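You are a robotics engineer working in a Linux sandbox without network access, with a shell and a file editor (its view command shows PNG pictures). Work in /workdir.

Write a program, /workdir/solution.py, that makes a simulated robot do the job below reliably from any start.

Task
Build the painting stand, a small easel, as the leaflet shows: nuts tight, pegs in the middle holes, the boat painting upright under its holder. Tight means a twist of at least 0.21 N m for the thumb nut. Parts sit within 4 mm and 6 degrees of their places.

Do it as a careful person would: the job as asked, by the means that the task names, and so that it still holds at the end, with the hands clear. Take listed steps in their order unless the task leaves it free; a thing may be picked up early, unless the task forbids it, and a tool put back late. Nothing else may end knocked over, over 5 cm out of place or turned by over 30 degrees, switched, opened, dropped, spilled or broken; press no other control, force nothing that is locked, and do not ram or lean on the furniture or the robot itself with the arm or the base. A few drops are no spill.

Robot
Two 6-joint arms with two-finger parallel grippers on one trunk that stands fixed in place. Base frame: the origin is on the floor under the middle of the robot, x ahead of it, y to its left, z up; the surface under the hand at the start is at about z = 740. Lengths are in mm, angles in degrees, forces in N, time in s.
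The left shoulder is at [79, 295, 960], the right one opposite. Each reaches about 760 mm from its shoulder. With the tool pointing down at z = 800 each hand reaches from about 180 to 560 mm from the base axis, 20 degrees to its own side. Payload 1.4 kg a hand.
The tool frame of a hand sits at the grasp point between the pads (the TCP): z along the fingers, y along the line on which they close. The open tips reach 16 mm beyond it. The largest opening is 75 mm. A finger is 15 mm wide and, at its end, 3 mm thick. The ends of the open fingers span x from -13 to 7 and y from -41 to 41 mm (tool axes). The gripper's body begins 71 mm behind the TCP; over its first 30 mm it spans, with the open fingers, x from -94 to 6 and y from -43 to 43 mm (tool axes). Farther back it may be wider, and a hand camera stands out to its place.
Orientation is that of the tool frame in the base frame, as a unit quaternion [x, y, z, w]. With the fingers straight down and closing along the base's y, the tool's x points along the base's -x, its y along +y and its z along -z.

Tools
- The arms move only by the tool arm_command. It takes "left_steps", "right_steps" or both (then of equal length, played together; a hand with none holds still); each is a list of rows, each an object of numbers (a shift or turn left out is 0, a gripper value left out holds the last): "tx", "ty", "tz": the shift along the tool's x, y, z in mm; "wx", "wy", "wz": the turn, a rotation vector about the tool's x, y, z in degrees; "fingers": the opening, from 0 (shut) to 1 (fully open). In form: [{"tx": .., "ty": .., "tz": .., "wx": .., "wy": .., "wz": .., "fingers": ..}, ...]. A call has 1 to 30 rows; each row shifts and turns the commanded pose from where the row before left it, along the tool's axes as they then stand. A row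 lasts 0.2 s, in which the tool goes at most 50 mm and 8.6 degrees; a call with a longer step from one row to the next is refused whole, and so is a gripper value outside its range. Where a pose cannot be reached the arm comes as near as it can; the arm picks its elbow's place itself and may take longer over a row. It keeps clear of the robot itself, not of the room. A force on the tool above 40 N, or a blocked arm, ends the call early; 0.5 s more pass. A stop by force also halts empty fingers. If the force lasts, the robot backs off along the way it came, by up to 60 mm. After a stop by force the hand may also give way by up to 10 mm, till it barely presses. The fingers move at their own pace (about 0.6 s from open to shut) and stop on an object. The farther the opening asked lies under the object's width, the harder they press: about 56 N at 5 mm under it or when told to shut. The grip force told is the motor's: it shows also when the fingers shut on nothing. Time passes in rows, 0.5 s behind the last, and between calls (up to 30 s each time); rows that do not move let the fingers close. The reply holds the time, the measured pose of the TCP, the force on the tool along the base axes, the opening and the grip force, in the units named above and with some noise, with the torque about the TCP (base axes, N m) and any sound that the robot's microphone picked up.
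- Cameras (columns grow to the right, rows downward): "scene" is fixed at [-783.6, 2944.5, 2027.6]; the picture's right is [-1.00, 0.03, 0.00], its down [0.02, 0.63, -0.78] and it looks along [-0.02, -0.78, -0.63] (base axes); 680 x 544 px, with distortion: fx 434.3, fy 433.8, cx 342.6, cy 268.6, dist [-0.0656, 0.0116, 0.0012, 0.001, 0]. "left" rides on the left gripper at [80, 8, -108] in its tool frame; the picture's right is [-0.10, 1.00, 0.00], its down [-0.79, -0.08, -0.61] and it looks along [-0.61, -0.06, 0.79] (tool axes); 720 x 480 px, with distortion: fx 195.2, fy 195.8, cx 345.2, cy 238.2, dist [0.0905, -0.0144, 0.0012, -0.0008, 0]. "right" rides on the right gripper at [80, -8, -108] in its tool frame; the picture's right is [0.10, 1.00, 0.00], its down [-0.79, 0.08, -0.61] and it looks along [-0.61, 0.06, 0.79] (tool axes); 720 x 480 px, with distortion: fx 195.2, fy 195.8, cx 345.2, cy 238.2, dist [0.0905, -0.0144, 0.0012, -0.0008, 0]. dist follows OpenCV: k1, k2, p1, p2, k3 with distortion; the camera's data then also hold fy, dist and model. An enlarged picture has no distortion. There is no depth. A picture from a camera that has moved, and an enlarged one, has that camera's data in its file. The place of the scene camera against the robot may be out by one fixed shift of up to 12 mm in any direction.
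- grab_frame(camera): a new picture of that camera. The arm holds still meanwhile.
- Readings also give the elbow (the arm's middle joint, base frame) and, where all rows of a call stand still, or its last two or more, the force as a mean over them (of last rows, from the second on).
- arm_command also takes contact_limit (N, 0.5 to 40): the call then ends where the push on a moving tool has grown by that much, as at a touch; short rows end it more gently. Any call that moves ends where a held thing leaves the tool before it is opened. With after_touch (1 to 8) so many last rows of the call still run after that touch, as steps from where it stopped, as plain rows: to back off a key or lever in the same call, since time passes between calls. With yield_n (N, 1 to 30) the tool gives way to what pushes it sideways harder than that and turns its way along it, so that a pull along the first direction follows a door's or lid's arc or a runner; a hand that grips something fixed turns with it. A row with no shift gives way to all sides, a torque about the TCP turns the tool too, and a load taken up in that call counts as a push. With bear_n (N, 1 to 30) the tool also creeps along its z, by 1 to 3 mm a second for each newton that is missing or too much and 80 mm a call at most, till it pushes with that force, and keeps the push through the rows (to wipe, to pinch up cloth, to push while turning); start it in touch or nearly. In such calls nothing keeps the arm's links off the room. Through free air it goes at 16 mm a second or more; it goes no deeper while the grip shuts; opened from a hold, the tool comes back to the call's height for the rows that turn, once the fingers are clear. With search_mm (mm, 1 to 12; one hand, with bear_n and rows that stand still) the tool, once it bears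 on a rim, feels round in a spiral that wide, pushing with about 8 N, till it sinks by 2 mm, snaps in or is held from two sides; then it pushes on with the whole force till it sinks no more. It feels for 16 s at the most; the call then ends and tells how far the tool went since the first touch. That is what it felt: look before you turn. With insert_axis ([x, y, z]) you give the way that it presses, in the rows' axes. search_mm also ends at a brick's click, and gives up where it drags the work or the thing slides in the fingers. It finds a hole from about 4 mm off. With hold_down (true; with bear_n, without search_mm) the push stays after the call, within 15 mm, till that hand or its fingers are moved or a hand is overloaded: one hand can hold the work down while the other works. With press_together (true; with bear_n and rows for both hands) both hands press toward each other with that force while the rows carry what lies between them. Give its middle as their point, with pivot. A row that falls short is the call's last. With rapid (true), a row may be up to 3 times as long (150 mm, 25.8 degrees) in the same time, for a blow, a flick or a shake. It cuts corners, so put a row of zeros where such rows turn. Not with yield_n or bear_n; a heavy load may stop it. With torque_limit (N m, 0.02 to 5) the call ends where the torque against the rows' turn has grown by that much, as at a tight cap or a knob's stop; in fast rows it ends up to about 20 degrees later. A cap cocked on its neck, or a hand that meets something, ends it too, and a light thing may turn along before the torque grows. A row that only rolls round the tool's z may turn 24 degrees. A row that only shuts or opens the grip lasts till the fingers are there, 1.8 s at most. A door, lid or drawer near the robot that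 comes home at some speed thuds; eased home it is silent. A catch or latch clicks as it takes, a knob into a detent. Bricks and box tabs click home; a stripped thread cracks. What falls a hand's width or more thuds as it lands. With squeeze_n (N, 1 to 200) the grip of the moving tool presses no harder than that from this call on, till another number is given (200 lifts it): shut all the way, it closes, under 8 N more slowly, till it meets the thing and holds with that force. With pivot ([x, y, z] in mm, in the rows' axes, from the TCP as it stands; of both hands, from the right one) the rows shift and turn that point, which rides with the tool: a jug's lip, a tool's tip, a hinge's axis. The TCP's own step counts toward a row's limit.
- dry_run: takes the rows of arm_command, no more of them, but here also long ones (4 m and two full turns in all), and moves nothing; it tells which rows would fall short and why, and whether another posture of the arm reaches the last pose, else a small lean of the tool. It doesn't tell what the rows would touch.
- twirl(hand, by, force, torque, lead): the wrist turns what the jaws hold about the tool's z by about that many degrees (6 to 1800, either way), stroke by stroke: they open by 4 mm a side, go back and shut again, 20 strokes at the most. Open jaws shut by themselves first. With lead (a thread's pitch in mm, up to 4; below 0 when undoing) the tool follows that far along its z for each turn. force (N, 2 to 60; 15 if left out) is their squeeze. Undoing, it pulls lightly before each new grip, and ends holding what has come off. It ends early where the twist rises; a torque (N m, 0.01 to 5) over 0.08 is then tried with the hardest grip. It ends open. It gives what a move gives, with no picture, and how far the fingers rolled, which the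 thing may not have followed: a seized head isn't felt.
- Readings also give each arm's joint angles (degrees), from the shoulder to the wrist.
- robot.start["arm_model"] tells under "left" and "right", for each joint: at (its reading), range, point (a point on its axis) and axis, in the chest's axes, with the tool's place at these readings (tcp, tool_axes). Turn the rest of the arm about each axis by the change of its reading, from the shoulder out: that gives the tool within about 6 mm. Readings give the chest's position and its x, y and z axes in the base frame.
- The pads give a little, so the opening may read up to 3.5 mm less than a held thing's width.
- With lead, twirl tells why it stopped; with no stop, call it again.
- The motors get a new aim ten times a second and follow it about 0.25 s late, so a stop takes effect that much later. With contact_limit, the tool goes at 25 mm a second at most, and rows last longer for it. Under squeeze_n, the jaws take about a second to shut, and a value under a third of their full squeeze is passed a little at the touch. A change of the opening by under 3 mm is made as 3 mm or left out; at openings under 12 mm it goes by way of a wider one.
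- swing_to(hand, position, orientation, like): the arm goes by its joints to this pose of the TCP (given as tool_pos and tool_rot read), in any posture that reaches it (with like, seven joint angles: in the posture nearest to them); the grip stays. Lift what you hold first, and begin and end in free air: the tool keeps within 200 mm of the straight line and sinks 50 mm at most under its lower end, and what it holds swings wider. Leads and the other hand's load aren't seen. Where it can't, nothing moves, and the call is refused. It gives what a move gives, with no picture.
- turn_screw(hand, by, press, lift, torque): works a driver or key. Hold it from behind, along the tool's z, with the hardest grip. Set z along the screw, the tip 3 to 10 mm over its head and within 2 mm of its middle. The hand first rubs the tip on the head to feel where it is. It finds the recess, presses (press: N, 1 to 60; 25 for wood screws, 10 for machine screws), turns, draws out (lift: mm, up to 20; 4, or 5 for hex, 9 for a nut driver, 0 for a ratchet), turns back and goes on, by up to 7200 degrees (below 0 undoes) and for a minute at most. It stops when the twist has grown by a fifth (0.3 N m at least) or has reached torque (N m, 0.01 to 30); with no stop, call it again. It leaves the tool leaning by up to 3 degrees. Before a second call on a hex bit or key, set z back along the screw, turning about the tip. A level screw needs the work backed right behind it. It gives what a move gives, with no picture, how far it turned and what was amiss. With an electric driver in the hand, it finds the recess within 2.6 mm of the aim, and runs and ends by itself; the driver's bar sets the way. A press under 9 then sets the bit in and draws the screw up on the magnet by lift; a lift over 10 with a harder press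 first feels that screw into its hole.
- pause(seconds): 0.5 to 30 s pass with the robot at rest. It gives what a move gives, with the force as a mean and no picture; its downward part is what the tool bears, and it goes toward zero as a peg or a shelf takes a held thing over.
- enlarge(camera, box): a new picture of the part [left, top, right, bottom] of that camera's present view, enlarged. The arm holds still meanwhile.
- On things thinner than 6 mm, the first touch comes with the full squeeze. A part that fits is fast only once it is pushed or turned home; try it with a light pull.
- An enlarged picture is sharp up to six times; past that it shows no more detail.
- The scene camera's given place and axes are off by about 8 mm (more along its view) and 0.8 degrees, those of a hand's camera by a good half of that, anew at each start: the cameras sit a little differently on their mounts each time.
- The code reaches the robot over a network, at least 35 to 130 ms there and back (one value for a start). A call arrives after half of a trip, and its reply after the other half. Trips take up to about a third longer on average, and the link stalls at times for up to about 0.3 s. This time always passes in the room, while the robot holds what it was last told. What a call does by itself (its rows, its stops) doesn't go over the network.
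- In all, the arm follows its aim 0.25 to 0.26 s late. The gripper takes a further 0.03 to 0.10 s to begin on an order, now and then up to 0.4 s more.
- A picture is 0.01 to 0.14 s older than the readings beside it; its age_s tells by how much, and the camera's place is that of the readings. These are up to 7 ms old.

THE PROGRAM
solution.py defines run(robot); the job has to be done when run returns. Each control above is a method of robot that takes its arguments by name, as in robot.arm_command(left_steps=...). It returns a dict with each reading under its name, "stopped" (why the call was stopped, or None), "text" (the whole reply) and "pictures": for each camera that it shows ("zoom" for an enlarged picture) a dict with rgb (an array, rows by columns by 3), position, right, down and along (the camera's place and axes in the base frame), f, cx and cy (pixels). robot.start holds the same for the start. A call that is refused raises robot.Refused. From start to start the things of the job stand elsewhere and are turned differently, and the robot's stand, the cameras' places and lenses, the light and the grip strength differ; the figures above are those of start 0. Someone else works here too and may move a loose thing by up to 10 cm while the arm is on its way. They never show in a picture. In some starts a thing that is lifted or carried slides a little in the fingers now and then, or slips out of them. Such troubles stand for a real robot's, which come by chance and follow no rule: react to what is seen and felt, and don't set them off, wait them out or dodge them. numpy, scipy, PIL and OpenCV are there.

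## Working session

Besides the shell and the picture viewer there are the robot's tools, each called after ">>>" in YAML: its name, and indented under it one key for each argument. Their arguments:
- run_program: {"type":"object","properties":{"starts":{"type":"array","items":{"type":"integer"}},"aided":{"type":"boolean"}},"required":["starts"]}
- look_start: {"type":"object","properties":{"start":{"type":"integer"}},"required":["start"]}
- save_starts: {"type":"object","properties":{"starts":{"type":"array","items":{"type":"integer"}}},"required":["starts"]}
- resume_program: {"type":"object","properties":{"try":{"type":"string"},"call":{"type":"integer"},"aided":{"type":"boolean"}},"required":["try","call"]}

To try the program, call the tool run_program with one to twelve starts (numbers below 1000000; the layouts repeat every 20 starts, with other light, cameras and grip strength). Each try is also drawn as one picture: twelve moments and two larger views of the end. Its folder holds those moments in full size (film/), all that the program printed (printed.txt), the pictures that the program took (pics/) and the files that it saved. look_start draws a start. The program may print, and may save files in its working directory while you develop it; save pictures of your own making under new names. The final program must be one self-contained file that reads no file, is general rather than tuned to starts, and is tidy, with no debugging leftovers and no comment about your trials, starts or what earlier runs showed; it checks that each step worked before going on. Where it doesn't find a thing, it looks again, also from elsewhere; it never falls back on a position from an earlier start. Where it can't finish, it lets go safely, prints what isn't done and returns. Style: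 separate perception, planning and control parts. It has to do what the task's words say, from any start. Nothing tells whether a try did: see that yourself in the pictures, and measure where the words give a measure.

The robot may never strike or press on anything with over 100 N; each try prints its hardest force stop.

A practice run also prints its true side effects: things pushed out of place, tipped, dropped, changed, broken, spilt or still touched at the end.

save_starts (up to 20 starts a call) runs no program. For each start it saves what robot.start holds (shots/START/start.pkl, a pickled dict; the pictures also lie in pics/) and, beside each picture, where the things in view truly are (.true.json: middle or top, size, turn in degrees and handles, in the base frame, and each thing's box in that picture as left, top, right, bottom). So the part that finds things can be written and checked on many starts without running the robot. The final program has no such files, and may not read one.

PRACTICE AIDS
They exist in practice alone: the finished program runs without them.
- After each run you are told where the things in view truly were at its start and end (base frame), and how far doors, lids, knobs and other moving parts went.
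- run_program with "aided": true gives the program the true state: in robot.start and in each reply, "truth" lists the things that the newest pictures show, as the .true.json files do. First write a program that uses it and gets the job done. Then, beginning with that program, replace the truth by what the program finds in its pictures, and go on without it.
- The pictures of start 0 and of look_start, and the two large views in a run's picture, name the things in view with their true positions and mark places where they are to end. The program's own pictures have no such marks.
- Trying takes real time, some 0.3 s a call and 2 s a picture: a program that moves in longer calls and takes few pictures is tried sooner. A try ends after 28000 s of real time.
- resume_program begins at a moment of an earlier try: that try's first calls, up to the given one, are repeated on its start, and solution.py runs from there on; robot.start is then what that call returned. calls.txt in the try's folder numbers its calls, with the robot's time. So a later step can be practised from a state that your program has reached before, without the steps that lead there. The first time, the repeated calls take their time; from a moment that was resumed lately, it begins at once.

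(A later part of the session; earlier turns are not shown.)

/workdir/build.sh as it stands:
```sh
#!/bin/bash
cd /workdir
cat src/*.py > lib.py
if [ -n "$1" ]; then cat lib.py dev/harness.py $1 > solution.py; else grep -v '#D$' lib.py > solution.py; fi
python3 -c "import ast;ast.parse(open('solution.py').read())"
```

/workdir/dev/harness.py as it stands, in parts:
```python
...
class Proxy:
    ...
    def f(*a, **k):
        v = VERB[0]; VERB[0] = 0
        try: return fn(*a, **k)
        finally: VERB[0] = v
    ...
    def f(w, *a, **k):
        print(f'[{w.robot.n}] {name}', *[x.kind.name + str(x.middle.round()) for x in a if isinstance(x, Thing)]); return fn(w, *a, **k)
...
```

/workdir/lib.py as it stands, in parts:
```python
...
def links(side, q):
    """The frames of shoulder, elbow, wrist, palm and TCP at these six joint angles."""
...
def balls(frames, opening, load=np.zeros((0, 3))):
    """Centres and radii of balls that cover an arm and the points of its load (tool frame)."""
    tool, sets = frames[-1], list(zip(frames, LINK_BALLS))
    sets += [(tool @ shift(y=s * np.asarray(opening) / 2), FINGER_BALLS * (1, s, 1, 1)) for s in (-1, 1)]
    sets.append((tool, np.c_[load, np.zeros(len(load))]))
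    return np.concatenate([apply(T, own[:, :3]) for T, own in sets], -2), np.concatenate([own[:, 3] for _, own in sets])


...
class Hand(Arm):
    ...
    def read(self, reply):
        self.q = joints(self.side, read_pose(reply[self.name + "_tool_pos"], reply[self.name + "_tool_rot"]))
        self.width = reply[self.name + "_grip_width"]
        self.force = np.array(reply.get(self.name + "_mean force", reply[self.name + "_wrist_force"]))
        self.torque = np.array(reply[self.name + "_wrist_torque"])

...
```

```bash
cd /workdir; cat src/30_arm.py src/60_plan.py; cat dev/harness.py dev/t12.py dev/t14.py
```

```text
# =============================================================================
# The robot's build
# =============================================================================

SIDE = {"left": 1, "right": -1}
LIMITS = np.array([[-148, -88, 26, -88, 2, -118], [173, 118, 175, 88, 178, 118]], float)
UPPER_ARM, FOREARM, WRIST, HAND = 264.0, (245.0, 60.0), 74.0, (44.0, 166.3)
REACHES = np.array([8.0, 8, 7, 4.5, 4, 3])        # mm that the hand moves for a degree of each joint
WIDEST = 75.0
PAD = np.array([-1.0, 0.0, 8.0])                 # the middle of the pads, in the tool frame
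FINGER_ENDS = np.array([(7.0, 0, 16), (-5, 0, 16)])
TRUNK = Shape([box((-300, 162), (-440, 440), (790, 859), "robot"), box((-80, 60), (-60, 60), (859, 1800), "robot"),
               *(box((15, 108), (y - 45, y + 45), (859, 1000), "robot") for y in (-300, 300))])

# Balls (x, y, z, radius) that cover the upper arm, forearm, wrist, palm, gripper and one finger.
LINK_BALLS = [np.array(balls, float) for balls in (
    [(0, 0, 150, 48), (0, 0, 210, 48), (0, 0, 264, 54)],
    [(x, 0, 60, 44) for x in (35, 90, 140, 190)] + [(245, 0, 60, 50)],
    [(0, 0, -35, 40), (50, 0, -25, 40), (62, 0, -74, 42)],
    [(0, 0, 0, 40)],
    [(x, y, -82, 22) for x in (-78, -55, -33, -10) for y in (-27, 0, 27)]
    + [(-44, 0, -110, 35), (-44, 0, -138, 35), (10, 0, -124, 22), (45, 0, -124, 24), (86, 0, -121, 30)])]
ARM_BALLS, BODY_BALLS = 8, sum(map(len, LINK_BALLS))
FINGER_BALLS = np.array([
    (5.5, 1.2, 14.5, 1.5), (1, 1.2, 14.5, 1.5), (-4, 1.2, 14.5, 1.5), (5, 2, 7, 2), (-3, 2, 7, 2), (-10, 2, 7, 2),
    (4, 2.5, -2, 3), (-7, 2.5, -2, 3), (-17, 2.5, -2, 3), (3, 4, -12, 4), (-11, 4, -12, 4), (-25, 4, -13, 4),
    (0, 7, -25, 7), (-20, 7, -25, 7), (-40, 7, -27, 7), (-4, 11, -41, 11), (-30, 11, -41, 11), (-57, 11, -43, 11),
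    (-7, 15, -57, 15), (-32, 15, -57, 15), (-57, 15, -57, 15), (-83, 15, -58, 14)])


def tool_pose(position, yaw=0.0, pitch=0.0, roll=0.0):
    """A hand that points down, raised by pitch toward the heading yaw, and rolled."""
    return shift(*position) @ turn(Z, yaw) @ turn(Y, -np.asarray(pitch)) @ DOWN @ turn(Z, roll)


def links(side, q):
    """The frames of shoulder, elbow, wrist, palm and TCP at these six joint angles."""
    q = np.moveaxis(q, -1, 0)
    shoulder = shift(60, 300 * side, 960) @ turn(Z, -side * q[0]) @ shift(20) @ turn(Y, q[1])
    elbow = shoulder @ shift(z=UPPER_ARM) @ turn(Y, q[2] - 90)
    wrist = elbow @ shift(FOREARM[0], 0, FOREARM[1]) @ turn(Y, q[3] - 90)
    palm = wrist @ shift(z=-WRIST) @ turn(X, side * (q[4] - 90))
    return shoulder, elbow, wrist, palm, palm @ turn(Z, side * q[5]) @ (shift(-HAND[0], 0, -HAND[1]) @ DOWN)


def joints(side, tool):
    """The joint angles, elbow up, that give this pose of the TCP; beyond reach the elbow is straight."""
    palm = apply(tool, (-HAND[0], 0, -HAND[1])) - (60, 300 * side, 960)
    yaw = np.arctan2(palm[..., 1], palm[..., 0])
    turned = turn(Z, -np.degrees(yaw)) @ tool
    pitch = np.arctan2(turned[..., 0, 2], -turned[..., 2, 2])
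    sway = np.arcsin(np.clip(turned[..., 1, 2], -1, 1))
    far = np.hypot(palm[..., 0], palm[..., 1]) - 20 - WRIST * np.sin(pitch)
    high = palm[..., 2] + WRIST * np.cos(pitch)
    a, b = UPPER_ARM, math.hypot(*FOREARM)
    c = np.clip(np.hypot(far, high), 30, a + b - 1e-6)
    lift = np.arctan2(far, high) - np.arccos((a * a + c * c - b * b) / (2 * a * c))
    bend = np.pi - np.arccos((a * a + b * b - c * c) / (2 * a * b)) + math.atan2(FOREARM[1], FOREARM[0])
    roll = np.arctan2(turned[..., 1, 0], turned[..., 1, 1])
    return np.degrees(np.stack([-side * yaw, lift, bend, np.pi - pitch - lift - bend,
                                np.pi / 2 + side * sway, -side * roll], -1))


def leeway(q):
    """Degrees between a posture and the nearest joint limit or the stretched elbow."""
    return np.minimum(q - LIMITS[0], LIMITS[1] - q).min(-1)


def reachable(q):
    """The nearest posture that keeps within the joints' limits."""
    return np.clip(q, LIMITS[0] + 1, LIMITS[1] - 1)


def balls(frames, opening, load=np.zeros((0, 3))):
    """Centres and radii of balls that cover an arm and the points of its load (tool frame)."""
    tool, sets = frames[-1], list(zip(frames, LINK_BALLS))
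    sets += [(tool @ shift(y=s * np.asarray(opening) / 2), FINGER_BALLS * (1, s, 1, 1)) for s in (-1, 1)]
    sets.append((tool, np.c_[load, np.zeros(len(load))]))
    return np.concatenate([apply(T, own[:, :3]) for T, own in sets], -2), np.concatenate([own[:, 3] for _, own in sets])


@functools.lru_cache(maxsize=None)
def gripper(opening):
    """The shapes of the two fingers and of the gripper's body, in the tool frame."""
    sections = [(16, -5, 0, 2.1), (-9.5, -24.5, 0, 6), (-48, -75, 2.6, 21.2)]
    rims = [[(x, opening / 2 + y, z) for x in (back, 7) for y in (inner, outer)] for z, back, inner, outer in sections]
    fingers = [Solid(np.array(a + b) * (1, s, 1), "robot") for a, b in zip(rims, rims[1:]) for s in (-1, 1)]
    slides = [box((-95, 9), (s * opening / 2, s * (opening / 2 + 29)), (-66, -45), "robot") for s in (-1, 1)]
    return Shape(fingers), Shape([*slides, box((-94, 9), (-45, 45), (-88, -66), "robot"),
                                  box((-74, -14), (-30, 30), (-200, -88), "robot")])


# =============================================================================
# Planning: free postures, paths and viewpoints
# =============================================================================

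NO_LOAD = np.zeros((0, 3))
MARGIN = 20.0
PARKED = ((270, 400, 1000), 8, 0)


def stance(hand, position, yaw, pitch):
    """The posture for a tool pose that is given for the left hand, mirrored for the right one."""
    return joints(hand.side, tool_pose(np.multiply(position, (1, hand.side, 1)), hand.side * yaw, pitch))


def load_points(hand):
    return apply(hand.load.place.pose, hand.load.shape.points) if hand.load else NO_LOAD


def raised(tool, mm):
    return shift(z=mm) @ tool


def way_out(tool):
    """The way by which the fingers leave what lies between them: half along themselves and half upward, along its faces."""
    way = Z - tool[..., :3, 1] * tool[..., 2:3, 1] - tool[..., :3, 2]
    return way / np.maximum(np.linalg.norm(way, axis=-1, keepdims=True), 1e-6)


def backed(tool, mm):
    return shift(*np.moveaxis(way_out(tool) * mm, -1, 0)) @ tool


class Space:
    """The room that one hand has among some (shape, pose) bodies. The other arm counts both where it is and
    where it is bound for; in a plan for later it is parked, with room to come out and watch."""

    def __init__(self, hand, bodies, load=NO_LOAD, later=False):
        self.hand, self.load, other = hand, load, hand.other
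        self.bodies = [(shape, inv(pose)) for shape, pose in bodies]
        centres, radii = balls(other.frames(np.array([stance(other, *PARKED)] if later else [other.q, *other.bound])), other.width)
        self.other = np.vstack(centres), np.tile(radii + 15 * later, len(centres))

    def room(self, q, opening):
        """The clearance in mm of each posture; the trunk and the joints' limits count as obstacles."""
        q = np.reshape(q, (-1, 6))
        room = 5 * (leeway(q) - 1)
        for part in np.array_split(np.flatnonzero(room > -30), len(q) // 300 + 1):
            if len(part):
                room[part] = np.minimum(room[part], self.gaps(q[part], np.broadcast_to(opening, len(q))[part]))
        return room

    def gaps(self, q, opening):
        centres, radii = balls(self.hand.frames(q), opening, self.load)
        wide = radii + np.where(radii > 20, 3, 0)
        gaps = centres[..., 2] - TABLE
        for shape, back in self.bodies:
            gaps = np.minimum(gaps, shape.distance(apply(back, centres), wide + MARGIN + 15))
        gaps = [gaps - wide]
        read = balls(links(self.hand.side, q), opening, self.load)[0][:, ARM_BALLS:]
        gaps.append(4 * (TRUNK.distance(read, radii[ARM_BALLS:] + 10) - radii[ARM_BALLS:]))
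        if len(self.load):
            gaps.append(apart(centres[:, -len(self.load):], 0, centres[:, :ARM_BALLS], radii[:ARM_BALLS]))
        gaps.append(apart(centres, np.where(radii > 0, radii + 20, 0), *self.other))
        return np.hstack(gaps).min(1)

    def allows(self, tools, opening):
        """The least clearance along each list of true tool poses."""
        q = self.hand.solve(tools)
        room = (5 * (leeway(q) - 1)).min(0)
        for postures in q:
            alive = room > 0
            room[alive] = np.minimum(room[alive], self.room(postures[alive], np.broadcast_to(opening, len(room))[alive]))
        return room

    def path(self, start, goal, opening, rng):
        """Postures to go by, or None. The margin tapers off toward ends that have less."""
        ends = self.hand.tool(np.array([start, goal]))
        least = self.room([start, goal], opening) - 1.5

        def free(q, margin):
            away = np.linalg.norm(self.hand.tool(q)[:, None, :3] - ends[:, :3], axis=2) @ (50, 0, 50, 1)
            return self.room(q, opening) >= np.minimum(margin, (least + 0.006 * margin * away).min(1))

        for margin in (MARGIN, MARGIN / 2):
            route = connect(start, goal, functools.partial(free, margin=margin), rng)
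            if route is not None:
                return route
        return None

    def viewpoints(self, points, toward=Z, distance=230.0, blinds=(), unlike=()):
        """Postures from which the hand's camera sees these points past the (shape, pose) blinds,
        best first: from about this way and distance, and from other ways than those in unlike."""
        hand, middle = self.hand, points.mean(0)
        yaw, pitch, roll, far, dip = (a.ravel() for a in np.meshgrid(
            np.arange(-90, 91, 12), np.arange(-12, 85, 12), (-80, -40, 0, 40, 80), distance * np.array([0.85, 1.1, 1.45, 1.9]), (8, 20)))
        turned = tool_pose((0, 0, 0), yaw, pitch, roll)
        rays = (turned @ turn(Y, -dip))[:, :3, 2]
        eyes = middle - rays * far[:, None]
        q = hand.solve(shift(*(eyes - apply(turned, hand.mount()[:3, 3])).T) @ turned)
        merit = -rays @ unit(toward) - np.abs(np.log(far / distance)) - np.abs(q - hand.q) @ REACHES / 6000 - np.abs(roll) / 800
        for way in unlike:
            merit -= 5 * np.clip(-rays @ way - 0.72, 0, 1)
        order = np.flatnonzero(leeway(q) > 5)
        order = order[np.argsort(-merit[order])]
        clear = (k for part in np.array_split(order, len(order) // 400 + 1) for k in part[self.room(q[part], hand.width) > MARGIN])
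        order = np.array(list(itertools.islice(clear, 100)), int)
        for k in order:
            sights = points - eyes[k]
            free = (1 - trace(blinds, eyes[k], sights)[0]) * np.linalg.norm(sights, axis=1) < 4
            lines = eyes[k] + sights[:, None] * np.linspace(0.2, 0.9, 8)[:, None]
            free &= apart(lines, 0, self.other[0][:BODY_BALLS], self.other[1][:BODY_BALLS]).min(1) > -5
            merit[k] += 2.5 * free.mean()
        return q[order[np.argsort(-merit[order])]]


def passable(a, b, free):
    count = int(np.abs(b - a) @ REACHES / 12) + 3
    way = np.linspace(a, b, count)[1:-1]
    return free(way[count // 16::count // 8 + 1]).all() and free(way).all()


def connect(start, goal, free, rng, rounds=120):
    """Grow branches of free postures from both ends till two of them meet; then cut the corners."""
    trees, fresh = ([[start]], [[goal]]), [[start]]
    for k in range(rounds):
        here, there = trees[k % 2], trees[1 - k % 2]
        tips = np.array([branch[-1] for branch in there])
        lengths = np.abs(np.array([branch[-1] for branch in fresh or here])[:, None] - tips) @ REACHES
        for i in np.argsort(lengths.min(1))[:3]:
            route = (fresh or here)[i] + there[lengths[i].argmin()][::-1]
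            if passable((fresh or here)[i][-1], tips[lengths[i].argmin()], free):
                return shortened(route[::-1] if k % 2 else route, free)
        aims = start + rng.uniform(-0.1, 1.1, (24, 1)) * (goal - start)
        aims += (rng.normal(size=(24, 6)) * (22, 22, 22, 25, 20, 25) - (0, 14, 0, 0, 0, 0)) * rng.uniform(0.3, 2, (24, 1))
        stems = np.linalg.norm((aims[:, None] - tips) * REACHES, axis=2).argmin(1)
        ways = aims - tips[stems]
        ways *= 12 / (np.abs(ways) @ REACHES)[:, None]
        shoots = tips[stems, None] + ways[:, None] * np.arange(1, 17)[:, None]
        grown = np.cumprod(free(shoots.reshape(-1, 6)).reshape(len(aims), -1), axis=1).sum(1)
        fresh = [there[stem] + [shoot[n * 3 // 4]] for stem, shoot, n in zip(stems, shoots, grown) if n > 1]
        there.extend(fresh)
    return None


def shortened(route, free):
    """The postures of a route after its first, without those that can be left out."""
    if len(route) == 1:
        return []
    k = next((k for k in range(len(route) - 1, 1, -1) if passable(route[0], route[k], free)), 1)
    return [route[k], *shortened(route[k:], free)]


def apart(centres, radii, others, their_radii):
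    """How far each ball stays from the nearest of the others."""
    squares = ((centres ** 2).sum(-1)[..., None] + (others ** 2).sum(-1)[..., None, :]
               - 2 * centres @ np.swapaxes(others, -1, -2))
    return (np.sqrt(np.maximum(squares, 0)) - their_radii).min(-1) - radii


# ---------------------------------------------------------------- dev harness
import pickle, glob, time, os, io
np.set_printoptions(precision=1, suppress=True, linewidth=170)
_G = globals()
class Proxy:
    def __init__(s, robot):
        s._r, s.n, s.start, s.Refused, s.t, s.truth, s.last = robot, 0, robot.start, robot.Refused, robot.start.get('time_s'), None, None
    def __getattr__(s, name):
        def call(**k):
            s.n += 1
            r = getattr(s._r, name)(**k); s.last = r
            s.t = r.get('time_s', s.t)
            if r.get('truth'): s.truth = r['truth']
            if r.get('stopped'): print(f'  [{s.n}] stopped:', str(r['stopped'])[:160])
            return r
        return call
def _ids():
    d = {id(v): ('g', k) for k, v in _G.items() if (isinstance(v, type) and v.__module__ == Proxy.__module__) or isinstance(v, Shape)}
    d.update({id(v): ('k', k) for k, v in KINDS.items()}); d.update({id(v): ('s', k) for k, v in SEATS.items()})
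    return d
def dump(obj, f):
    ids = _ids()
    class P(pickle.Pickler):
        def persistent_id(s, o): return ('r', 0) if type(o) is Proxy else ids.get(id(o))
    with open(f, 'wb') as h: P(h).dump(obj)
def undump(f, robot=None):
    class U(pickle.Unpickler):
        def persistent_load(s, p): return robot if p[0] == 'r' else {'g': _G, 'k': KINDS, 's': SEATS}[p[0]][p[1]]
    with open(f, 'rb') as h: return U(h).load()
def cp(w, name):
    r = w.robot.pause(seconds=0.5)
    dump((w, w.robot.n, name), f"cp_{r['time_s']:.1f}_{r['left_tool_pos'][0]:.1f}.pkl"); print(f'CP {name} call={w.robot.n} t={r["time_s"]:.0f}')
def resume(robot):
    R = Proxy(robot)
    if not R.start.get('time_s'): return R, None, None
    def key(f):
        t, x = map(float, os.path.basename(f)[3:-4].split('_'))
        return (round(abs(t - R.start['time_s']) / 1.5) + round(abs(x - R.start['left_tool_pos'][0]) / 3), -os.path.getmtime(f))
    f = min(glob.glob("/workdir/runs/*/cp_*.pkl"), key=key); print('resume', f[14:], key(f)[0])
    w, R.n, name = undump(f, R)
    for h in w.hands: h.read(R.start); h.slipped = False; h.bound = ()
    return R, w, name
def overlay(shot, items, f):
    im = np.ascontiguousarray(shot.rgb[..., ::-1]).copy()
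    for (shape, pose, others), c in zip(items, ((0, 255, 0), (255, 0, 255), (255, 255, 0))):
        o = Outline(shot, shape, pose, others)
        for p, t in zip(o.pixels, o.along):
            cv2.line(im, tuple(((p - t * 1.2) * 16).astype(int)), tuple(((p + t * 1.2) * 16).astype(int)), c, 1, cv2.LINE_AA, 4)
    cv2.imwrite(f, im)
VERB = [1]; _k = [0]
_fit = Scene.fit; _sight = Scene.sight; _upd = Estimator.update; LOG = []
def _f(s, shot, thing, *a):
    f = _fit(s, shot, thing, *a); _fs.append((thing, thing.place.pose_in(shot), f)); return f
_fs = []; _sur = [0]
def _u(e, shot, fits):
    _sur[0] = _upd(e, shot, fits); return _sur[0]
def _s(s, shot, *things, **k):
    _fs.clear(); _sur[0] = -1; shot.refresh(); cam = shot.pose; ok = _sight(s, shot, *things, **k)
    if VERB[0]:
        _k[0] += 1; o = f"  s{_k[0]} {shot.arm.name[0]}"; items = []
        for thing, before, f in _fs:
            d = to_step(inv(before @ shift(*thing.shape.middle)) @ f.pose @ shift(*thing.shape.middle))
            o += f" {thing.kind.name}{'*' if thing.place.carrier else ''} {f.found:.2f}/{f.count} {d}"
            items.append((thing.shape, shot.pose @ inv(cam) @ f.pose, shot.robot + [(o.shape, o.place.pose_in(shot)) for o in s.things if o is not thing]))
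        print(o, f'x{_sur[0]:.0f}', '' if ok else 'NO'); overlay(shot, items, f's{_k[0]}.jpg')
    return ok
Scene.fit, Scene.sight, Estimator.update = _f, _s, _u
_agree = Chart.score
def _sc(s, *a):
    v = _agree(s, *a)
    if VERB[0] and v < 0.75: print(f'  colours {v:.2f}')
    return v
Chart.score = _sc
def quiet(fn):
    def f(*a, **k):
        v = VERB[0]; VERB[0] = 0
        try: return fn(*a, **k)
        finally: VERB[0] = v
    return f
Worker.survey = quiet(Worker.survey)
_take = Worker.take
def _t(w, move):
    thing = move.thing; T = thing.pose @ move.pick
    print(f'[{w.robot.n}] take {thing.kind.name} {move.hand.name} m={move.merit:.1f} last={move.last} at {T[:3,3].round()} z={(T[:3,2]*10).round()} w={move.width} skew={gap(move.pick,move.tool)[1]:.0f}')
    _take(w, move)
    if VERB[0]: print('  width', move.hand.width)
Worker.take = _t
def _tell(cls, name):
    fn = getattr(cls, name)
    def f(w, *a, **k):
        print(f'[{w.robot.n}] {name}', *[x.kind.name + str(x.middle.round()) for x in a if isinstance(x, Thing)]); return fn(w, *a, **k)
    setattr(cls, name, f)
for _n in ('search', 'drag', 'put_away', 'pass_on'): _tell(Worker, _n)
_tell(Scene, "hunt") if 0 else 0
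_hunt = Scene.hunt
def _h(s, t, *a):
    r = _hunt(s, t, *a); print("hunt", t.kind.name, r); return r
Scene.hunt = _h
_play = Hand.play
def _p(h, *a, **k):
    r = _play(h, *a, **k)
    with open('lead.txt', 'a') as f: print(h.side, *h.q.round(2), *(h.aim - h.q).round(2), *h.force, *h.torque, int('left_mean force' in h.robot.last), file=f)
    return r
Hand.play = _p
import traceback
def tell(R, w, n):
    T = R.grab_frame(camera='scene').get('truth') or []
    ups = sorted([np.array(t['centre'], float) for t in T if t['name'].endswith('upright')], key=lambda c: -c[1])
    if len(ups) < 2: return print('TRUE', n, '?')
    x = unit((ups[1] - ups[0]) * (1, 1, 0)); F = frame(x, Z, (ups[0] + ups[1]) / 2) @ turn(X, -8) @ shift(0, 0.5, -(105.5 - 40))
    print('TRUE', n, *[f"{t['name'].split()[-1][:3]} {apply(inv(F), np.array(t['centre'], float)).round().astype(int)} {t['tilt']}" for t in sorted(T, key=lambda t: t['name'])
                       if t['centre'][2] > 800 and t['name'].split()[-1] in ('peg', 'ledge', 'painting', 'holder') and (n == 'holder' or t['centre'][2] < 900)])
def job(robot, skip=(), loud=(), until=None, verb=1):
    R, w, name = resume(robot)
    w = w or Builder(R)
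    steps = [("survey", w.survey), ("base", w.set_up), ("gather", w.gather), *((n, functools.partial(w.fit, s)) for n, s in SEATS.items())]
    steps[-2:-2] = [(f"{side} press", functools.partial(w.press_home, SEATS[f"{side} peg"])) for side in SIDES]
    if name: steps = steps[[n for n, _ in steps].index(name) + 1:]
    for n, step in steps:
        if n in skip: continue
        VERB[0] = 2 if n in loud else verb
        if not persist(w, step, w.recover, 10): print('NOT DONE', n); break
        if n == 'survey': print([(t.kind.name, *t.middle[:2].round().astype(int).tolist()) for t in w.scene.things], 'lost', [t.kind.name for t in w.scene.lost]) if verb else 0
        cp(w, n)
        if R.start.get('truth') and n.split()[-1] in ('peg', 'ledge', 'press', 'painting', 'holder'): tell(R, w, n)
        if n == until: return
    else: print('BUILT')
    persist(w, w.stand_back, lambda: None, 3)
def run(robot):
    import sys, contextlib
    buf = open('log.txt', 'w')
    try:
        with contextlib.redirect_stdout(buf): job(robot, loud=list(SEATS))
    finally:
        buf.close()
        print(''.join(l[:150].rstrip()+'\n' for l in open('log.txt') if l.startswith(('Trouble', 'NOT', 'BUILT', 'TRUE ledge', 'TRUE right press', 'TRUE holder', 'A peg'))))
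_cmd = Hand.command
N = [0]
def _c(h, rows, **k):
    if N[0] >= 4: raise SystemExit
    N[0] += 1
    print('CMD', h.name, len(rows), 'from', h.q, 'other', h.other.q)
    print('  dry:', h.robot.dry_run(**{h.name + '_steps': rows})['text'][:420])
    r = _cmd(h, rows, **k)
    print('  to', h.q, r[h.name + '_joint angles'], [x[:300] for x in r['text'].split('\n') if not x.startswith(('left_', 'right_', 'time', 'chest'))][:3])
    return r
Hand.command = _c
_tr = Hand.travel
def _t2(h, path, *a):
    print('PATH', h.name, np.array(path)); return _tr(h, path, *a)
Hand.travel = _t2
def run(robot):
    try: job(robot, until='left press')
    except SystemExit: pass
```

```bash
cd /workdir; ls runs | tail -30; cat runs/060_start124/printed.txt | cut -c1-600 | tail -40; sed -n 1,174p src/44_estimate.py
```

```text
050_start3
051_start10
051_start14
051_start3
052_start121
052_start127
052_start129
052_start131
052_start133
052_start135
052_start137
052_start138
053_start127
054_start135
055_start135
056_start135
057_start135
058_start135
058_start35
058_start55
058_start76
059_start120
059_start122
059_start124
059_start125
059_start127
059_start135
059_start136
059_start139
060_start124
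resume 059_start124/cp_1445.4_283.6.pkl 0
PATH right [[ 78.3  -5.5 106.8  42.4 144.2   8. ]
 [ 73.  -18.3 105.6  48.4 137.9  22.2]
 [ 52.8 -16.8  97.   71.3 129.1   2. ]
 [-22.7   0.7  99.4  79.9  90.  -14.7]]
CMD right 30 from [ 84.6   8.6 100.6  36.2 151.9  18.4] other [ 53.   17.8  96.4  63.7  89.7 -49.3]
  dry: right hand would fall short: row 1, 2, 3, 4, 5, 6, 7, 8, 9, 10, 11, 12, 13, 14, 15, 16, 17, 18, 19, 20, 21, 22, 23, 24, 25, 26, 27, 28, 29, 30 (row 1: the arm would meet the other arm; short by 12.0 mm and 1.0 degrees; another posture of the arm reaches the last pose)
  to [ 84.6   8.6 100.5  36.2 151.9  18.4] [84.6, 8.7, 0.0, 100.5, 36.3, 152.0, 18.5] ['right hand out of reach, approached as far as the arm can: row 1 (row 1: the arm would meet the other arm; short by 12.0 mm and 1.0 degrees)', "right joints allow a turn about the tool's z of: [0.0, -140.0]"]
CMD right 3 from [ 84.6   8.6 100.5  36.2 151.9  18.4] other [ 53.   17.8  96.4  63.8  89.7 -49.3]
  dry: right hand would fall short: row 1, 2 (row 1: the arm would meet the other arm; short by 11.0 mm and 4.0 degrees; no clear posture reaches the last pose from here)
  to [ 84.6   8.6 100.5  36.2 151.9  18.4] [84.6, 8.7, 0.0, 100.5, 36.3, 152.0, 18.5] ['right hand out of reach, approached as far as the arm can: row 1 (row 1: the arm would meet the other arm; short by 11.0 mm and 4.0 degrees)', "right joints allow a turn about the tool's z of: [0.0, -140.0]"]
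PATH right [[ 79.2 -13.4 110.2  60.9 146.7  28.1]
 [ 68.8 -19.1 108.9  60.5 145.5  24.2]
 [-22.7   0.7  99.4  79.9  90.  -14.7]]
CMD right 28 from [ 84.6   8.6 100.5  36.2 151.9  18.4] other [ 53.   17.8  96.4  63.8  89.7 -49.3]
  dry: right hand would fall short: row 1, 2, 3, 4, 5, 6, 7, 8, 9, 10, 11, 12, 13, 14, 15, 16, 17, 18, 19, 20, 21, 22, 23, 24, 25, 26, 27 (row 1: the arm would meet the other arm; short by 10.0 mm and 1.0 degrees; another posture of the arm reaches the last pose)
  to [ 84.6   8.8 100.3  36.6 152.   18.7] [84.6, 8.7, 0.0, 100.5, 36.3, 152.0, 18.5] ['right hand out of reach, approached as far as the arm can: row 1 (row 1: the arm would meet the other arm; short by 10.0 mm and 1.0 degrees)', "right joints allow a turn about the tool's z of: [0.0, -140.0]"]
PATH left [[ 49.9 -21.3 159.4  19.7 137.5  27.1]
 [ 72.  -10.3 154.2  29.1 140.   29.4]
 [ 69.7  -2.1 145.8  28.8 140.1  25.7]]
CMD left 30 from [ 53.   17.8  96.4  63.8  89.7 -49.3] other [ 84.6   8.8 100.3  36.6 152.   18.7]
  dry: left hand would fall short: row 2, 3, 4, 5, 6, 7, 8, 9, 10, 11, 12, 13, 14, 15, 16, 17, 18, 19, 20, 21, 23, 24, 25, 26, 27, 28, 29, 30 (row 2: the arm would meet the other arm; short by 3.0 mm and 2.0 degrees; no clear posture reaches the last pose from here; it does with the tool turned by [-19.0, 0.0, -23.0] degrees about the base axes)
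  to [ 53.   17.5  96.4  63.6  89.6 -49.3] [53.0, 17.5, 0.0, 96.4, 63.7, 89.7, -49.4] ['left hand out of reach, approached as far as the arm can: row 2 (row 2: the arm would meet the other arm; short by 3.0 mm and 2.0 degrees)', "left joints allow a turn about the tool's z of: [0.0, -180.0]"]


# =============================================================================
# Perception: where the hands and the things truly are, from all sightings
# =============================================================================

SHAKE = doubt(0.5, 0.15)                         # how far a hand is off in ways that are not learnt


class Arm:
    """The true pose of a hand at given readings. Its errors are learnt from pictures:
    joint zeros, the stand's shift and tilt, the joints' give under weight, the camera's seat."""

    USUAL = np.r_[np.zeros(11), 0.05, 0.03, 0.35, 0.8, 0.0, np.zeros(6)]
    SPREAD = np.r_[1.0, 1.0, 1.5, 3.0, 3.0, 3.0, 12, 12, 12, 0.8, 0.8, 0.04, 0.06, 0.3, 0.5, 0.7, 3, 3, 5, 0.5, 0.5, 0.5]
    WEIGHTS = np.array([0.0137, 0.0098, 0.0044, 0.0039, 0.0078])
    CENTRES = [(0, 0, 130), (120, 0, 55), (0, 0, -50), (0, 0, -10), (-25, 0, -95)]

    def __init__(self, side, seat):
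        self.side, self.seat = side, seat
        self.root = shift(60, 300 * side, 960)
        self.errors = self.USUAL.copy()
        self.q, self.width = np.zeros(6), WIDEST

    def axes(self, frames):
        """A point on the axis of each joint but the first, and its direction."""
        shoulder, elbow, wrist, palm = frames[:4]
        ways = [T[..., :3, 1] for T in (shoulder, elbow, wrist)] + [self.side * palm[..., :3, k] for k in (0, 2)]
        return np.stack([T[..., :3, 3] for T in (shoulder, elbow, wrist, palm, palm)], -2), np.stack(ways, -2)

    def torques(self, q):
        """Gravity's torque in N m on all joints but the first."""
        frames = links(self.side, q)
        points, ways = self.axes(frames)
        beyond = np.triu(np.ones((5, 5))) * self.WEIGHTS
        centres = np.stack([apply(T, centre) for T, centre in zip(frames, self.CENTRES)], -2)
        levers = beyond @ centres - beyond.sum(1)[:, None] * points
        return levers[..., 0] * ways[..., 1] - levers[..., 1] * ways[..., 0]

    def stand(self):
        return about(self.root, from_step(np.r_[self.errors[6:11], 0]))

    def skew(self, torques):
        """By how much the joints truly stand off their readings."""
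        return self.errors[:6] + np.insert(self.errors[11:16] * torques, 0, 0, axis=-1)

    def frames(self, q):
        stand = self.stand()
        return [stand @ T for T in links(self.side, q + self.skew(self.torques(q)))]

    def tool(self, q=None):
        return self.frames(self.q if q is None else q)[-1]

    def mount(self):
        """The camera's pose in the tool frame."""
        return self.seat @ from_step(self.errors[16:])

    def solve(self, tool):
        """The joint readings at which the hand truly has this pose."""
        true = joints(self.side, inv(self.stand()) @ tool)
        q = true - self.skew(self.torques(true - self.errors[:6]))
        return np.where(true[..., 2:3] < 16, true, q)

    def slopes(self, q):
        """The tool's steps (base frame) for a unit of each error."""
        stand, torques = self.stand(), self.torques(q)
        points, ways = self.axes(links(self.side, q + self.skew(torques)))
        points, ways = np.vstack([self.root[:3, 3], points]), np.vstack([-self.side * Z, ways])
        screws = carry(stand) @ np.c_[np.radians(np.cross(points, ways)), ways].T
        return np.hstack([screws, carry(stand @ self.root)[:, :5], screws[:, 1:] * torques, np.zeros((6, 6))])

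    def camera_slopes(self, q):
        return np.hstack([self.slopes(q)[:, :16], carry(self.tool(q) @ self.mount())])


class Shot(View):
    """A view from a hand's camera, with how both arms stood and the tall things that hide the table."""

    def __init__(self, picture, arm, arms):
        super().__init__(picture, None)
        self.arm, self.blinds = arm, []
        self.postures, self.widths = {a: a.q for a in arms}, {a: round(a.width) for a in arms}
        self.refresh()

    def refresh(self):
        """Place the camera and the robot's own parts by what is now known of the arms' errors."""
        self.tools = {arm: arm.tool(q) for arm, q in self.postures.items()}
        self.pose = self.tools[self.arm] @ self.arm.mount()
        self.robot = [(shape, tool) for arm, tool in self.tools.items() for shape in gripper(self.widths[arm])]
        self.robot.append((TRUNK, self.arm.stand()))

    def materials(self):
        return materials(self, self.robot + self.blinds)


class Place:
    """Where something is: in the base frame, or in the tool frame of the arm that carries it."""

    def __init__(self, pose, covariance, carrier=None):
        self.pose, self.first_covariance, self.carrier = pose, covariance, carrier

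    def pose_in(self, shot):
        return shot.tools[self.carrier] @ self.pose if self.carrier else self.pose


class Estimator:
    """A Kalman filter over both arms' errors and the places that it tracks."""

    def __init__(self, arms):
        self.arms, self.places = list(arms), []
        self.spread = np.tile(Arm.SPREAD, len(arms))
        self.covariance = np.diag(self.spread ** 2)

    def span(self, item):
        n = len(Arm.SPREAD)
        if item in self.arms:
            return np.arange(n) + n * self.arms.index(item)
        return np.arange(6) + len(self.spread) + 6 * self.places.index(item)

    def track(self, place):
        self.places.append(place)
        self.covariance = block_diag(self.covariance, place.first_covariance)

    def forget(self, place):
        self.covariance = np.delete(np.delete(self.covariance, self.span(place), 0), self.span(place), 1)
        self.places.remove(place)

    def loosen(self, item, covariance):
        self.covariance[np.ix_(self.span(item), self.span(item))] += covariance

    def slopes(self, shot, place):
        """How a place seems to step in a shot for a step of each unknown, and of the camera alone."""
        back = carry(inv(place.pose_in(shot)))
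        slopes = np.zeros((6, len(self.covariance)))
        slopes[:, self.span(shot.arm)] = -back @ shot.arm.camera_slopes(shot.postures[shot.arm])
        if place.carrier:
            slopes[:, self.span(place.carrier)] += back @ place.carrier.slopes(shot.postures[place.carrier])
        if place in self.places:
            slopes[:, self.span(place)] = np.eye(6)
        return slopes, back @ carry(shot.tools[shot.arm]) * (place.carrier is not shot.arm)

    def expected(self, shot, place):
        """The covariance of where a shot will show a place."""
        slopes, shaken = self.slopes(shot, place)
        return slopes @ self.covariance @ slopes.T + 4 * shaken @ SHAKE @ shaken.T + place.first_covariance * (place not in self.places)

    def update(self, shot, fits):
        """Take in what one shot shows of some places; fits is {place: Fit}."""
        for arm in self.arms:
            self.loosen(arm, np.diag(0.01 * Arm.SPREAD) ** 2)
        seen = {place: inv(shot.pose) @ fit.pose for place, fit in fits.items()}
        information = block_diag(*(fit.information for fit in fits.values()))
        rough = block_diag(*(doubt(0.15, 0.1, inv(fit.pose) @ shot.pose @ shift(z=200)) for fit in fits.values()))
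        unity, moved = np.eye(len(rough)), np.zeros(len(self.covariance))
        for _ in range(2):
            slopes, shaken = (np.vstack(part) for part in zip(*(self.slopes(shot, place) for place in fits)))
            miss = np.concatenate([to_step(inv(place.pose_in(shot)) @ shot.pose @ seen[place]) for place in fits]) + slopes @ moved
            noise, due = rough + shaken @ SHAKE @ shaken.T, slopes @ self.covariance @ slopes.T
            surprise = miss @ np.linalg.solve(unity + information @ (due + noise), information) @ miss
            damping = 1 + surprise / (15 * len(fits))
            gain = self.covariance @ slopes.T @ np.linalg.solve(damping * unity + information @ (due + damping * noise), information)
            self.move(gain @ miss - moved)
            moved = gain @ miss
            shot.refresh()
        self.covariance -= gain @ slopes @ self.covariance
        self.covariance = (self.covariance + self.covariance.T) / 2
        return surprise

    def move(self, step):
        for arm in self.arms:
            arm.errors = arm.errors + step[self.span(arm)]
        for place in self.places:
            place.pose = place.pose @ from_step(step[self.span(place)])
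```

```bash
cd /workdir; ./build.sh dev/t12.py; cat > dev/k1.py <<'E'
exec(open('/workdir/lib.py').read())
np.set_printoptions(precision=1, suppress=True, linewidth=170)
R=np.array([84.6,8.6,100.5,36.2,152,18.4]); L=np.array([53,17.8,96.4,63.8,89.7,-49.3])
for nm,side,q in (('R',-1,R),('L',1,L)):
    fr=links(side,q); print(nm,[f[:3,3].round().tolist() for f in fr], fr[-1][:3,2].round(2), fr[-1][:3,0].round(2))
cr,rr=balls(links(-1,R),30); cl,rl=balls(links(1,L),0)
d=np.linalg.norm(cr[:,None]-cl[None],axis=2)-rr[:,None]-rl[None]
for k in np.argsort(d.ravel())[:8]:
    i,j=np.unravel_index(k,d.shape); print(i,j,d[i,j].round(1),cr[i].round(),rr[i],cl[j].round(),rl[j])
E
OMP_NUM_THREADS=1 python3 dev/k1.py; awk '/CP ledge/{f=1} f' runs/059_start124/log.txt | grep -v '^    \[' | cut -c1-170 | head -50
```

```text
R [[62.0, -280.0, 960.0], [66.0, -241.0, 1221.0], [89.0, 9.0, 1198.0], [93.0, 51.0, 1137.0], [234.0, 55.0, 1039.0]] [ 0.9  0.2 -0.4] [-0.2 -0.6 -0.8]
L [[72.0, 284.0, 960.0], [121.0, 220.0, 1211.0], [270.0, 21.0, 1166.0], [271.0, 19.0, 1092.0], [284.0, 57.0, 924.0]] [ 0. -0. -1.] [ 0.2  1.  -0. ]
29 24 -5.2 [ 253.   42. 1037.] 1.5 [ 272.   18. 1035.] 35.0
30 24 -3.3 [ 253.   44. 1041.] 1.5 [ 272.   18. 1035.] 35.0
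32 24 -2.1 [ 246.   40. 1041.] 2.0 [ 272.   18. 1035.] 35.0
50 6 -0.9 [ 210.   71. 1140.] 14.0 [ 240.   62. 1188.] 44.0
51 21 -0.7 [ 240.   67. 1021.] 1.5 [ 254.   56. 1006.] 22.0
31 24 -0.5 [ 254.   48. 1044.] 1.5 [ 272.   18. 1035.] 35.0
33 24 1.5 [ 248.   45. 1047.] 2.0 [ 272.   18. 1035.] 35.0
31 25 2.3 [ 254.   48. 1044.] 1.5 [ 272.   19. 1063.] 35.0
CP ledge call=776 t=1445
  s105 l base 0.44/626 [ 0.  -0.8  3.1  0.4  0.1 -0.1] x6 
  [791] stopped: stopped in row 9 (left hand): the arm was blocked; the commanded pose is now the measured one
  shoved left [101.7  42.3 102.8] [-0.3 -0.9 -0.2]
  s106 l base 0.05/603 [-0.7 -0.9  0.5  0.  -0.4  0.2] base 0.05/614 [ 1.3  1.  -0.6  0.1  0.4  1.2] x-1 NO
CP left press call=795 t=1484
  s107 r base 0.07/570 [ 1.8 -0.2 -0.1 -0.4 -0.1 -0.9] base 0.08/522 [-9.8 -2.4 -1.  -0.7  0.5 -1.7] x-1 NO
  s108 l base 0.04/1036 [-0.8 -1.   0.8 -0.1 -0.   0. ] base 0.06/1043 [  1.3 -11.5  -6.7  -0.6   0.    2. ] x-1 NO
[801] search base[341.  50. 909.]
  s109 l base 0.52/691 [-4.7  1.8  3.5 -0.3  0.  -1.1] x14 
  s110 l base 0.49/756 [ 1.3 -0.4  2.5 -0.1  0.2  0.1] x13 
  s111 l base 0.52/501 [-2.8 -0.1  0.  -0.   0.   0.1] x5 
  shoved right [ 2.3 -0.2 -1.7] [ 0.6 -0.  -0.8]
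  s112 r base 0.38/579 [-0.7  0.6  2.6 -0.3 -0.2  0.4] x10 
CP right press call=830 t=1576
  s113 r painting 0.68/215 [ 1.2  1.  -0.6  0.5  0.  -0.5] x3 
[832] take painting right m=12.6 last=True at [ 485. -296.  893.] z=[ 2.  8. -6.] w=16.0 skew=0
  s114 r painting 0.65/140 [ 0.1  0.  -1.7 -0.6  0.1  0.9] x3 
  s115 r painting* 0.68/145 [ 0.6 -0.  -1.3  0.1 -0.2  0.7] x1 
  width 15.5
  s116 r painting* 0.52/100 [-2.  -0.2  0.3  0.1  0.1 -0.1] x1 
  s117 r base 0.45/613 [-0.9 -0.1  0.4 -0.3 -0.2 -0.4] painting* 0.43/180 [-2.1 -0.1 -0.1  0.1 -0.5 -0.2] x3 
  s118 l base 0.42/999 [ 2.1  1.1 -0.5 -0.5  0.6  0. ] painting* 0.46/151 [ 3.6  1.9 -0.4  0.1 -0.5 -0.1] x9 
  s119 l base 0.40/1156 [-1.4 -0.7  0.2  0.1 -0.6 -0.4] painting* 0.63/130 [-2.5  1.  -0.1  0.3  0.1  0.3] x23 
  s120 r painting* 0.46/85 [ 1.3 -0.6 -1.3  0.2 -1.1  0.7] x2 
  s121 r base 0.42/508 [-0.1  0.7  0.2  0.6 -0.3  0.1] painting* 0.55/82 [ 0.3  0.1  0.2 -0.1  0.4  0. ] x2 
  pushed -1.9 
  s122 l base 0.39/893 [-0.8 -0.   0.3 -0.2  0.6  0.2] painting* 0.55/191 [-2.5  0.1  1.5  0.3  0.2 -0.7] x7 
  s123 l base 0.43/901 [-1.2  0.2  0.3 -0.2 -0.4 -0.1] painting* 0.73/167 [-0.8  0.2 -0.1  0.1  0.5  0.1] x13 
  centre [-0.3 -0.1 -0.5 -0.3 -0.8  0.8]
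  s124 l base 0.43/938 [ 0.8 -0.6  0.  -0.2  0.1 -0.2] painting 0.61/222 [ 0.6 -2.2  0.1  0.8  0.3 -0.2] x1 
  s125 l base 0.43/1087 [ 1.1  0.2  0.5 -0.   0.1  0. ] painting 0.43/157 [ 1.7 -1.4  0.4  0.8  0.7  0.3] x11 
result painting [-0.6  0.  -0.4] [ 1.5  0.3 -0.1]
CP painting call=878 t=1660
[878] take holder right m=8.6 last=False at [ 254. -375.  762.] z=[  0.  -0. -10.] w=52.0 skew=0
  s126 r holder 0.76/285 [-0.7 -0.7 -0.3 -0.1 -0.3 -0.1] x1 
  colours 0.65
  s127 r holder* 0.64/244 [ 0.6 -0.  -0.4 -0.3 -0.5  0. ] x0 
  width 51.3
  s128 r holder* 0.70/253 [-0.  -0.1  0.1 -0.2 -0.1  0. ] x0 
  s129 r holder 0.78/277 [-0.6 -0.5 -1.8 -0.1 -0.1  0. ] x2 
  colours 0.65
[899] take holder left m=6.9 last=True at [ 370. -113.  762.] z=[ 6.  4. -7.] w=56.0 skew=0
  s130 l holder 0.64/312 [-1.7 -0.4 -2.3  0.6  0.   0.2] x3 
  colours 0.19
Trouble: the holder is not where it was
  s131 l base 0.46/1018 [ 0.2  1.2  1.   0.2 -0.1 -0.1] x1 
[910] search holder[392. -99. 749.]
  s132 r holder 0.71/174 [ 4.   2.  -1.5  0.2 -0.2  2.4] x5 
  s133 r holder 0.77/91 [-1.   1.   1.2  0.1  0.2 -0.2] x2 
```

```bash
cd /workdir; sed -n 770,792p runs/059_start124/calls.txt | cut -c1-260; grep -c "out of reach" runs/05[29]*/calls.txt; python3 - <<'E'
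import numpy as np
np.set_printoptions(precision=1, suppress=True, linewidth=170)
a=np.loadtxt('/workdir/runs/059_start124/lead.txt')
big=np.flatnonzero(np.abs(a[:,7:13]).max(1)>8)
print(big)
for k in range(big[0]-6,big[0]+6): print(k,a[k,:13])
E
```

```text
770 1429.7 s arm_command
771 1437.9 s arm_command
772 1440.5 s arm_command
773 1440.5 s enlarge
774 1443.8 s arm_command
775 1443.9 s enlarge
776 1445.4 s pause
777 1446.8 s arm_command
778 1447.6 s arm_command
779 1449.2 s arm_command
780 1449.9 s arm_command
781 1451.4 s arm_command
782 1451.5 s enlarge
783 1453.0 s arm_command
784 1457.8 s arm_command
785 1461.2 s arm_command
786 1462.3 s arm_command
787 1463.5 s arm_command
788 1468.0 s arm_command
789 1474.2 s arm_command
790 1475.0 s arm_command
791 1477.3 s arm_command
792 1478.3 s arm_command
runs/052_start121/calls.txt:0
runs/052_start127/calls.txt:0
runs/052_start129/calls.txt:0
runs/052_start131/calls.txt:0
runs/052_start133/calls.txt:0
runs/052_start135/calls.txt:0
runs/052_start137/calls.txt:0
runs/052_start138/calls.txt:0
runs/059_start120/calls.txt:0
runs/059_start122/calls.txt:0
runs/059_start124/calls.txt:0
runs/059_start125/calls.txt:0
runs/059_start127/calls.txt:0
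runs/059_start135/calls.txt:0
runs/059_start136/calls.txt:0
runs/059_start139/calls.txt:0
[603 604 605 606 607 608 609 610 611 612 613 616 617]
597 [ -1.   56.  -65.5 161.7  26.3  90.8  80.5   0.1   1.   -0.1  -0.7  -0.2   0.1]
598 [ -1.   15.7 -51.9 161.3  25.2  47.2 -72.5   0.4  -0.3   0.3  -0.1   0.3   0.8]
599 [ -1.   57.5 -27.1 116.   57.6  83.  -87.5   0.8   0.4  -0.7   0.4   0.9   0.6]
600 [ -1.   90.3  42.3  93.8  30.1 159.   -7.5  -0.    0.3  -0.7   0.6   0.5   0.2]
601 [  1.   53.1  19.3 103.6  54.5  89.7 -49.4  -0.   -0.1   0.5  -0.7  -0.4   0.1]
602 [  1.   53.   17.8  96.5  63.7  89.7 -49.3  -0.1  -0.9   0.1  -0.1  -0.4  -0.1]
603 [ -1.   97.1  28.1 100.5  18.9 170.8  26.7 -38.1 -62.4  24.   26.8 -69.5  24.4]
604 [ -1.   84.7   8.7 100.7  35.5 152.2  18.2  -6.4 -21.2   8.9  24.1 -37.8 -16.5]
605 [  -1.    84.6    8.6  100.5   36.2  151.9   18.4 -107.3   -7.9   -1.2   43.7  -61.9  -33.1]
606 [  -1.    84.6    8.8  100.3   36.7  152.    18.7 -107.3   -8.1   -0.9   43.3  -62.   -33.5]
607 [  1.   53.   17.5  96.5  63.6  89.6 -49.3  16.6 -19.6  49.4 -34.8  50.5  75. ]
608 [  1.   53.   17.5  96.5  63.6  89.6 -49.3  14.  -19.4  49.7 -39.8  51.   70.8]
```

```bash
cd /workdir; cat > dev/k1.py <<'E'
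exec(open('/workdir/lib.py').read())
np.set_printoptions(precision=1, suppress=True, linewidth=170)
L=np.array([53,17.8,96.4,63.8,89.7,-49.3])
A=np.array([90.3,42.3,93.8,30.1,159,-7.5]); B=np.array([97.1,28.1,100.5,18.9,170.8,26.7])+[-38.1,-62.4,24,26.8,-69.5,24.4]
cl,rl=balls(links(1,L),0)
print([f[:3,3].round().tolist() for f in links(1,L)])
for s in np.linspace(0,1,11):
    R=A+s*(B-A)
    cr,rr=balls(links(-1,R),30)
    d=np.linalg.norm(cr[:,None]-cl[None],axis=2)-rr[:,None]-rl[None]
    i,j=np.unravel_index(d.argmin(),d.shape); print(R,i,j,d[i,j].round(1),[f[:3,3].round().astype(int).tolist() for f in links(-1,R)[1:]])
E
OMP_NUM_THREADS=1 python3 dev/k1.py
```

```text
[[72.0, 284.0, 960.0], [121.0, 220.0, 1211.0], [270.0, 21.0, 1166.0], [271.0, 19.0, 1092.0], [284.0, 57.0, 924.0]]
[ 90.3  42.3  93.8  30.1 159.   -7.5] 9 0 44.3 [[59, -102, 1155], [58, 111, 1020], [58, 128, 948], [215, 100, 885]]
[ 87.2  34.6  96.9  31.7 153.2  -1.6] 9 0 25.9 [[68, -130, 1177], [79, 93, 1060], [80, 114, 989], [228, 86, 906]]
[ 84.   27.   99.9  33.2 147.5   4.2] 31 38 17.5 [[75, -161, 1195], [99, 70, 1096], [101, 95, 1026], [238, 70, 925]]
[ 80.9  19.3 103.   34.8 141.7  10.1] 45 21 -9.4 [[77, -194, 1209], [115, 42, 1129], [119, 71, 1061], [244, 53, 943]]
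[ 77.8  11.7 106.1  36.3 135.9  15.9] 42 18 -20.8 [[76, -228, 1219], [127, 11, 1158], [134, 43, 1091], [246, 35, 961]]
[ 74.6   4.  109.2  37.9 130.2  21.8] 50 11 -32.3 [[70, -263, 1223], [136, -23, 1182], [146, 12, 1117], [245, 16, 977]]
[ 71.5  -3.7 112.2  39.5 124.4  27.7] 50 11 -28.8 [[61, -297, 1223], [141, -59, 1202], [153, -21, 1140], [241, -2, 993]]
[ 68.4 -11.3 115.3  41.  118.6  33.5] 72 11 -16.8 [[48, -330, 1219], [141, -95, 1218], [157, -56, 1157], [233, -21, 1007]]
[ 65.3 -19.  118.4  42.6 112.8  39.4] 53 12 -8.7 [[32, -360, 1210], [138, -131, 1229], [157, -90, 1171], [223, -39, 1020]]
[ 62.1 -26.6 121.4  44.1 107.1  45.2] 53 12 15.6 [[14, -387, 1196], [130, -167, 1235], [153, -124, 1180], [211, -56, 1032]]
[ 59.  -34.3 124.5  45.7 101.3  51.1] 53 12 39.9 [[-6, -410, 1178], [120, -200, 1237], [146, -156, 1184], [196, -71, 1043]]
```

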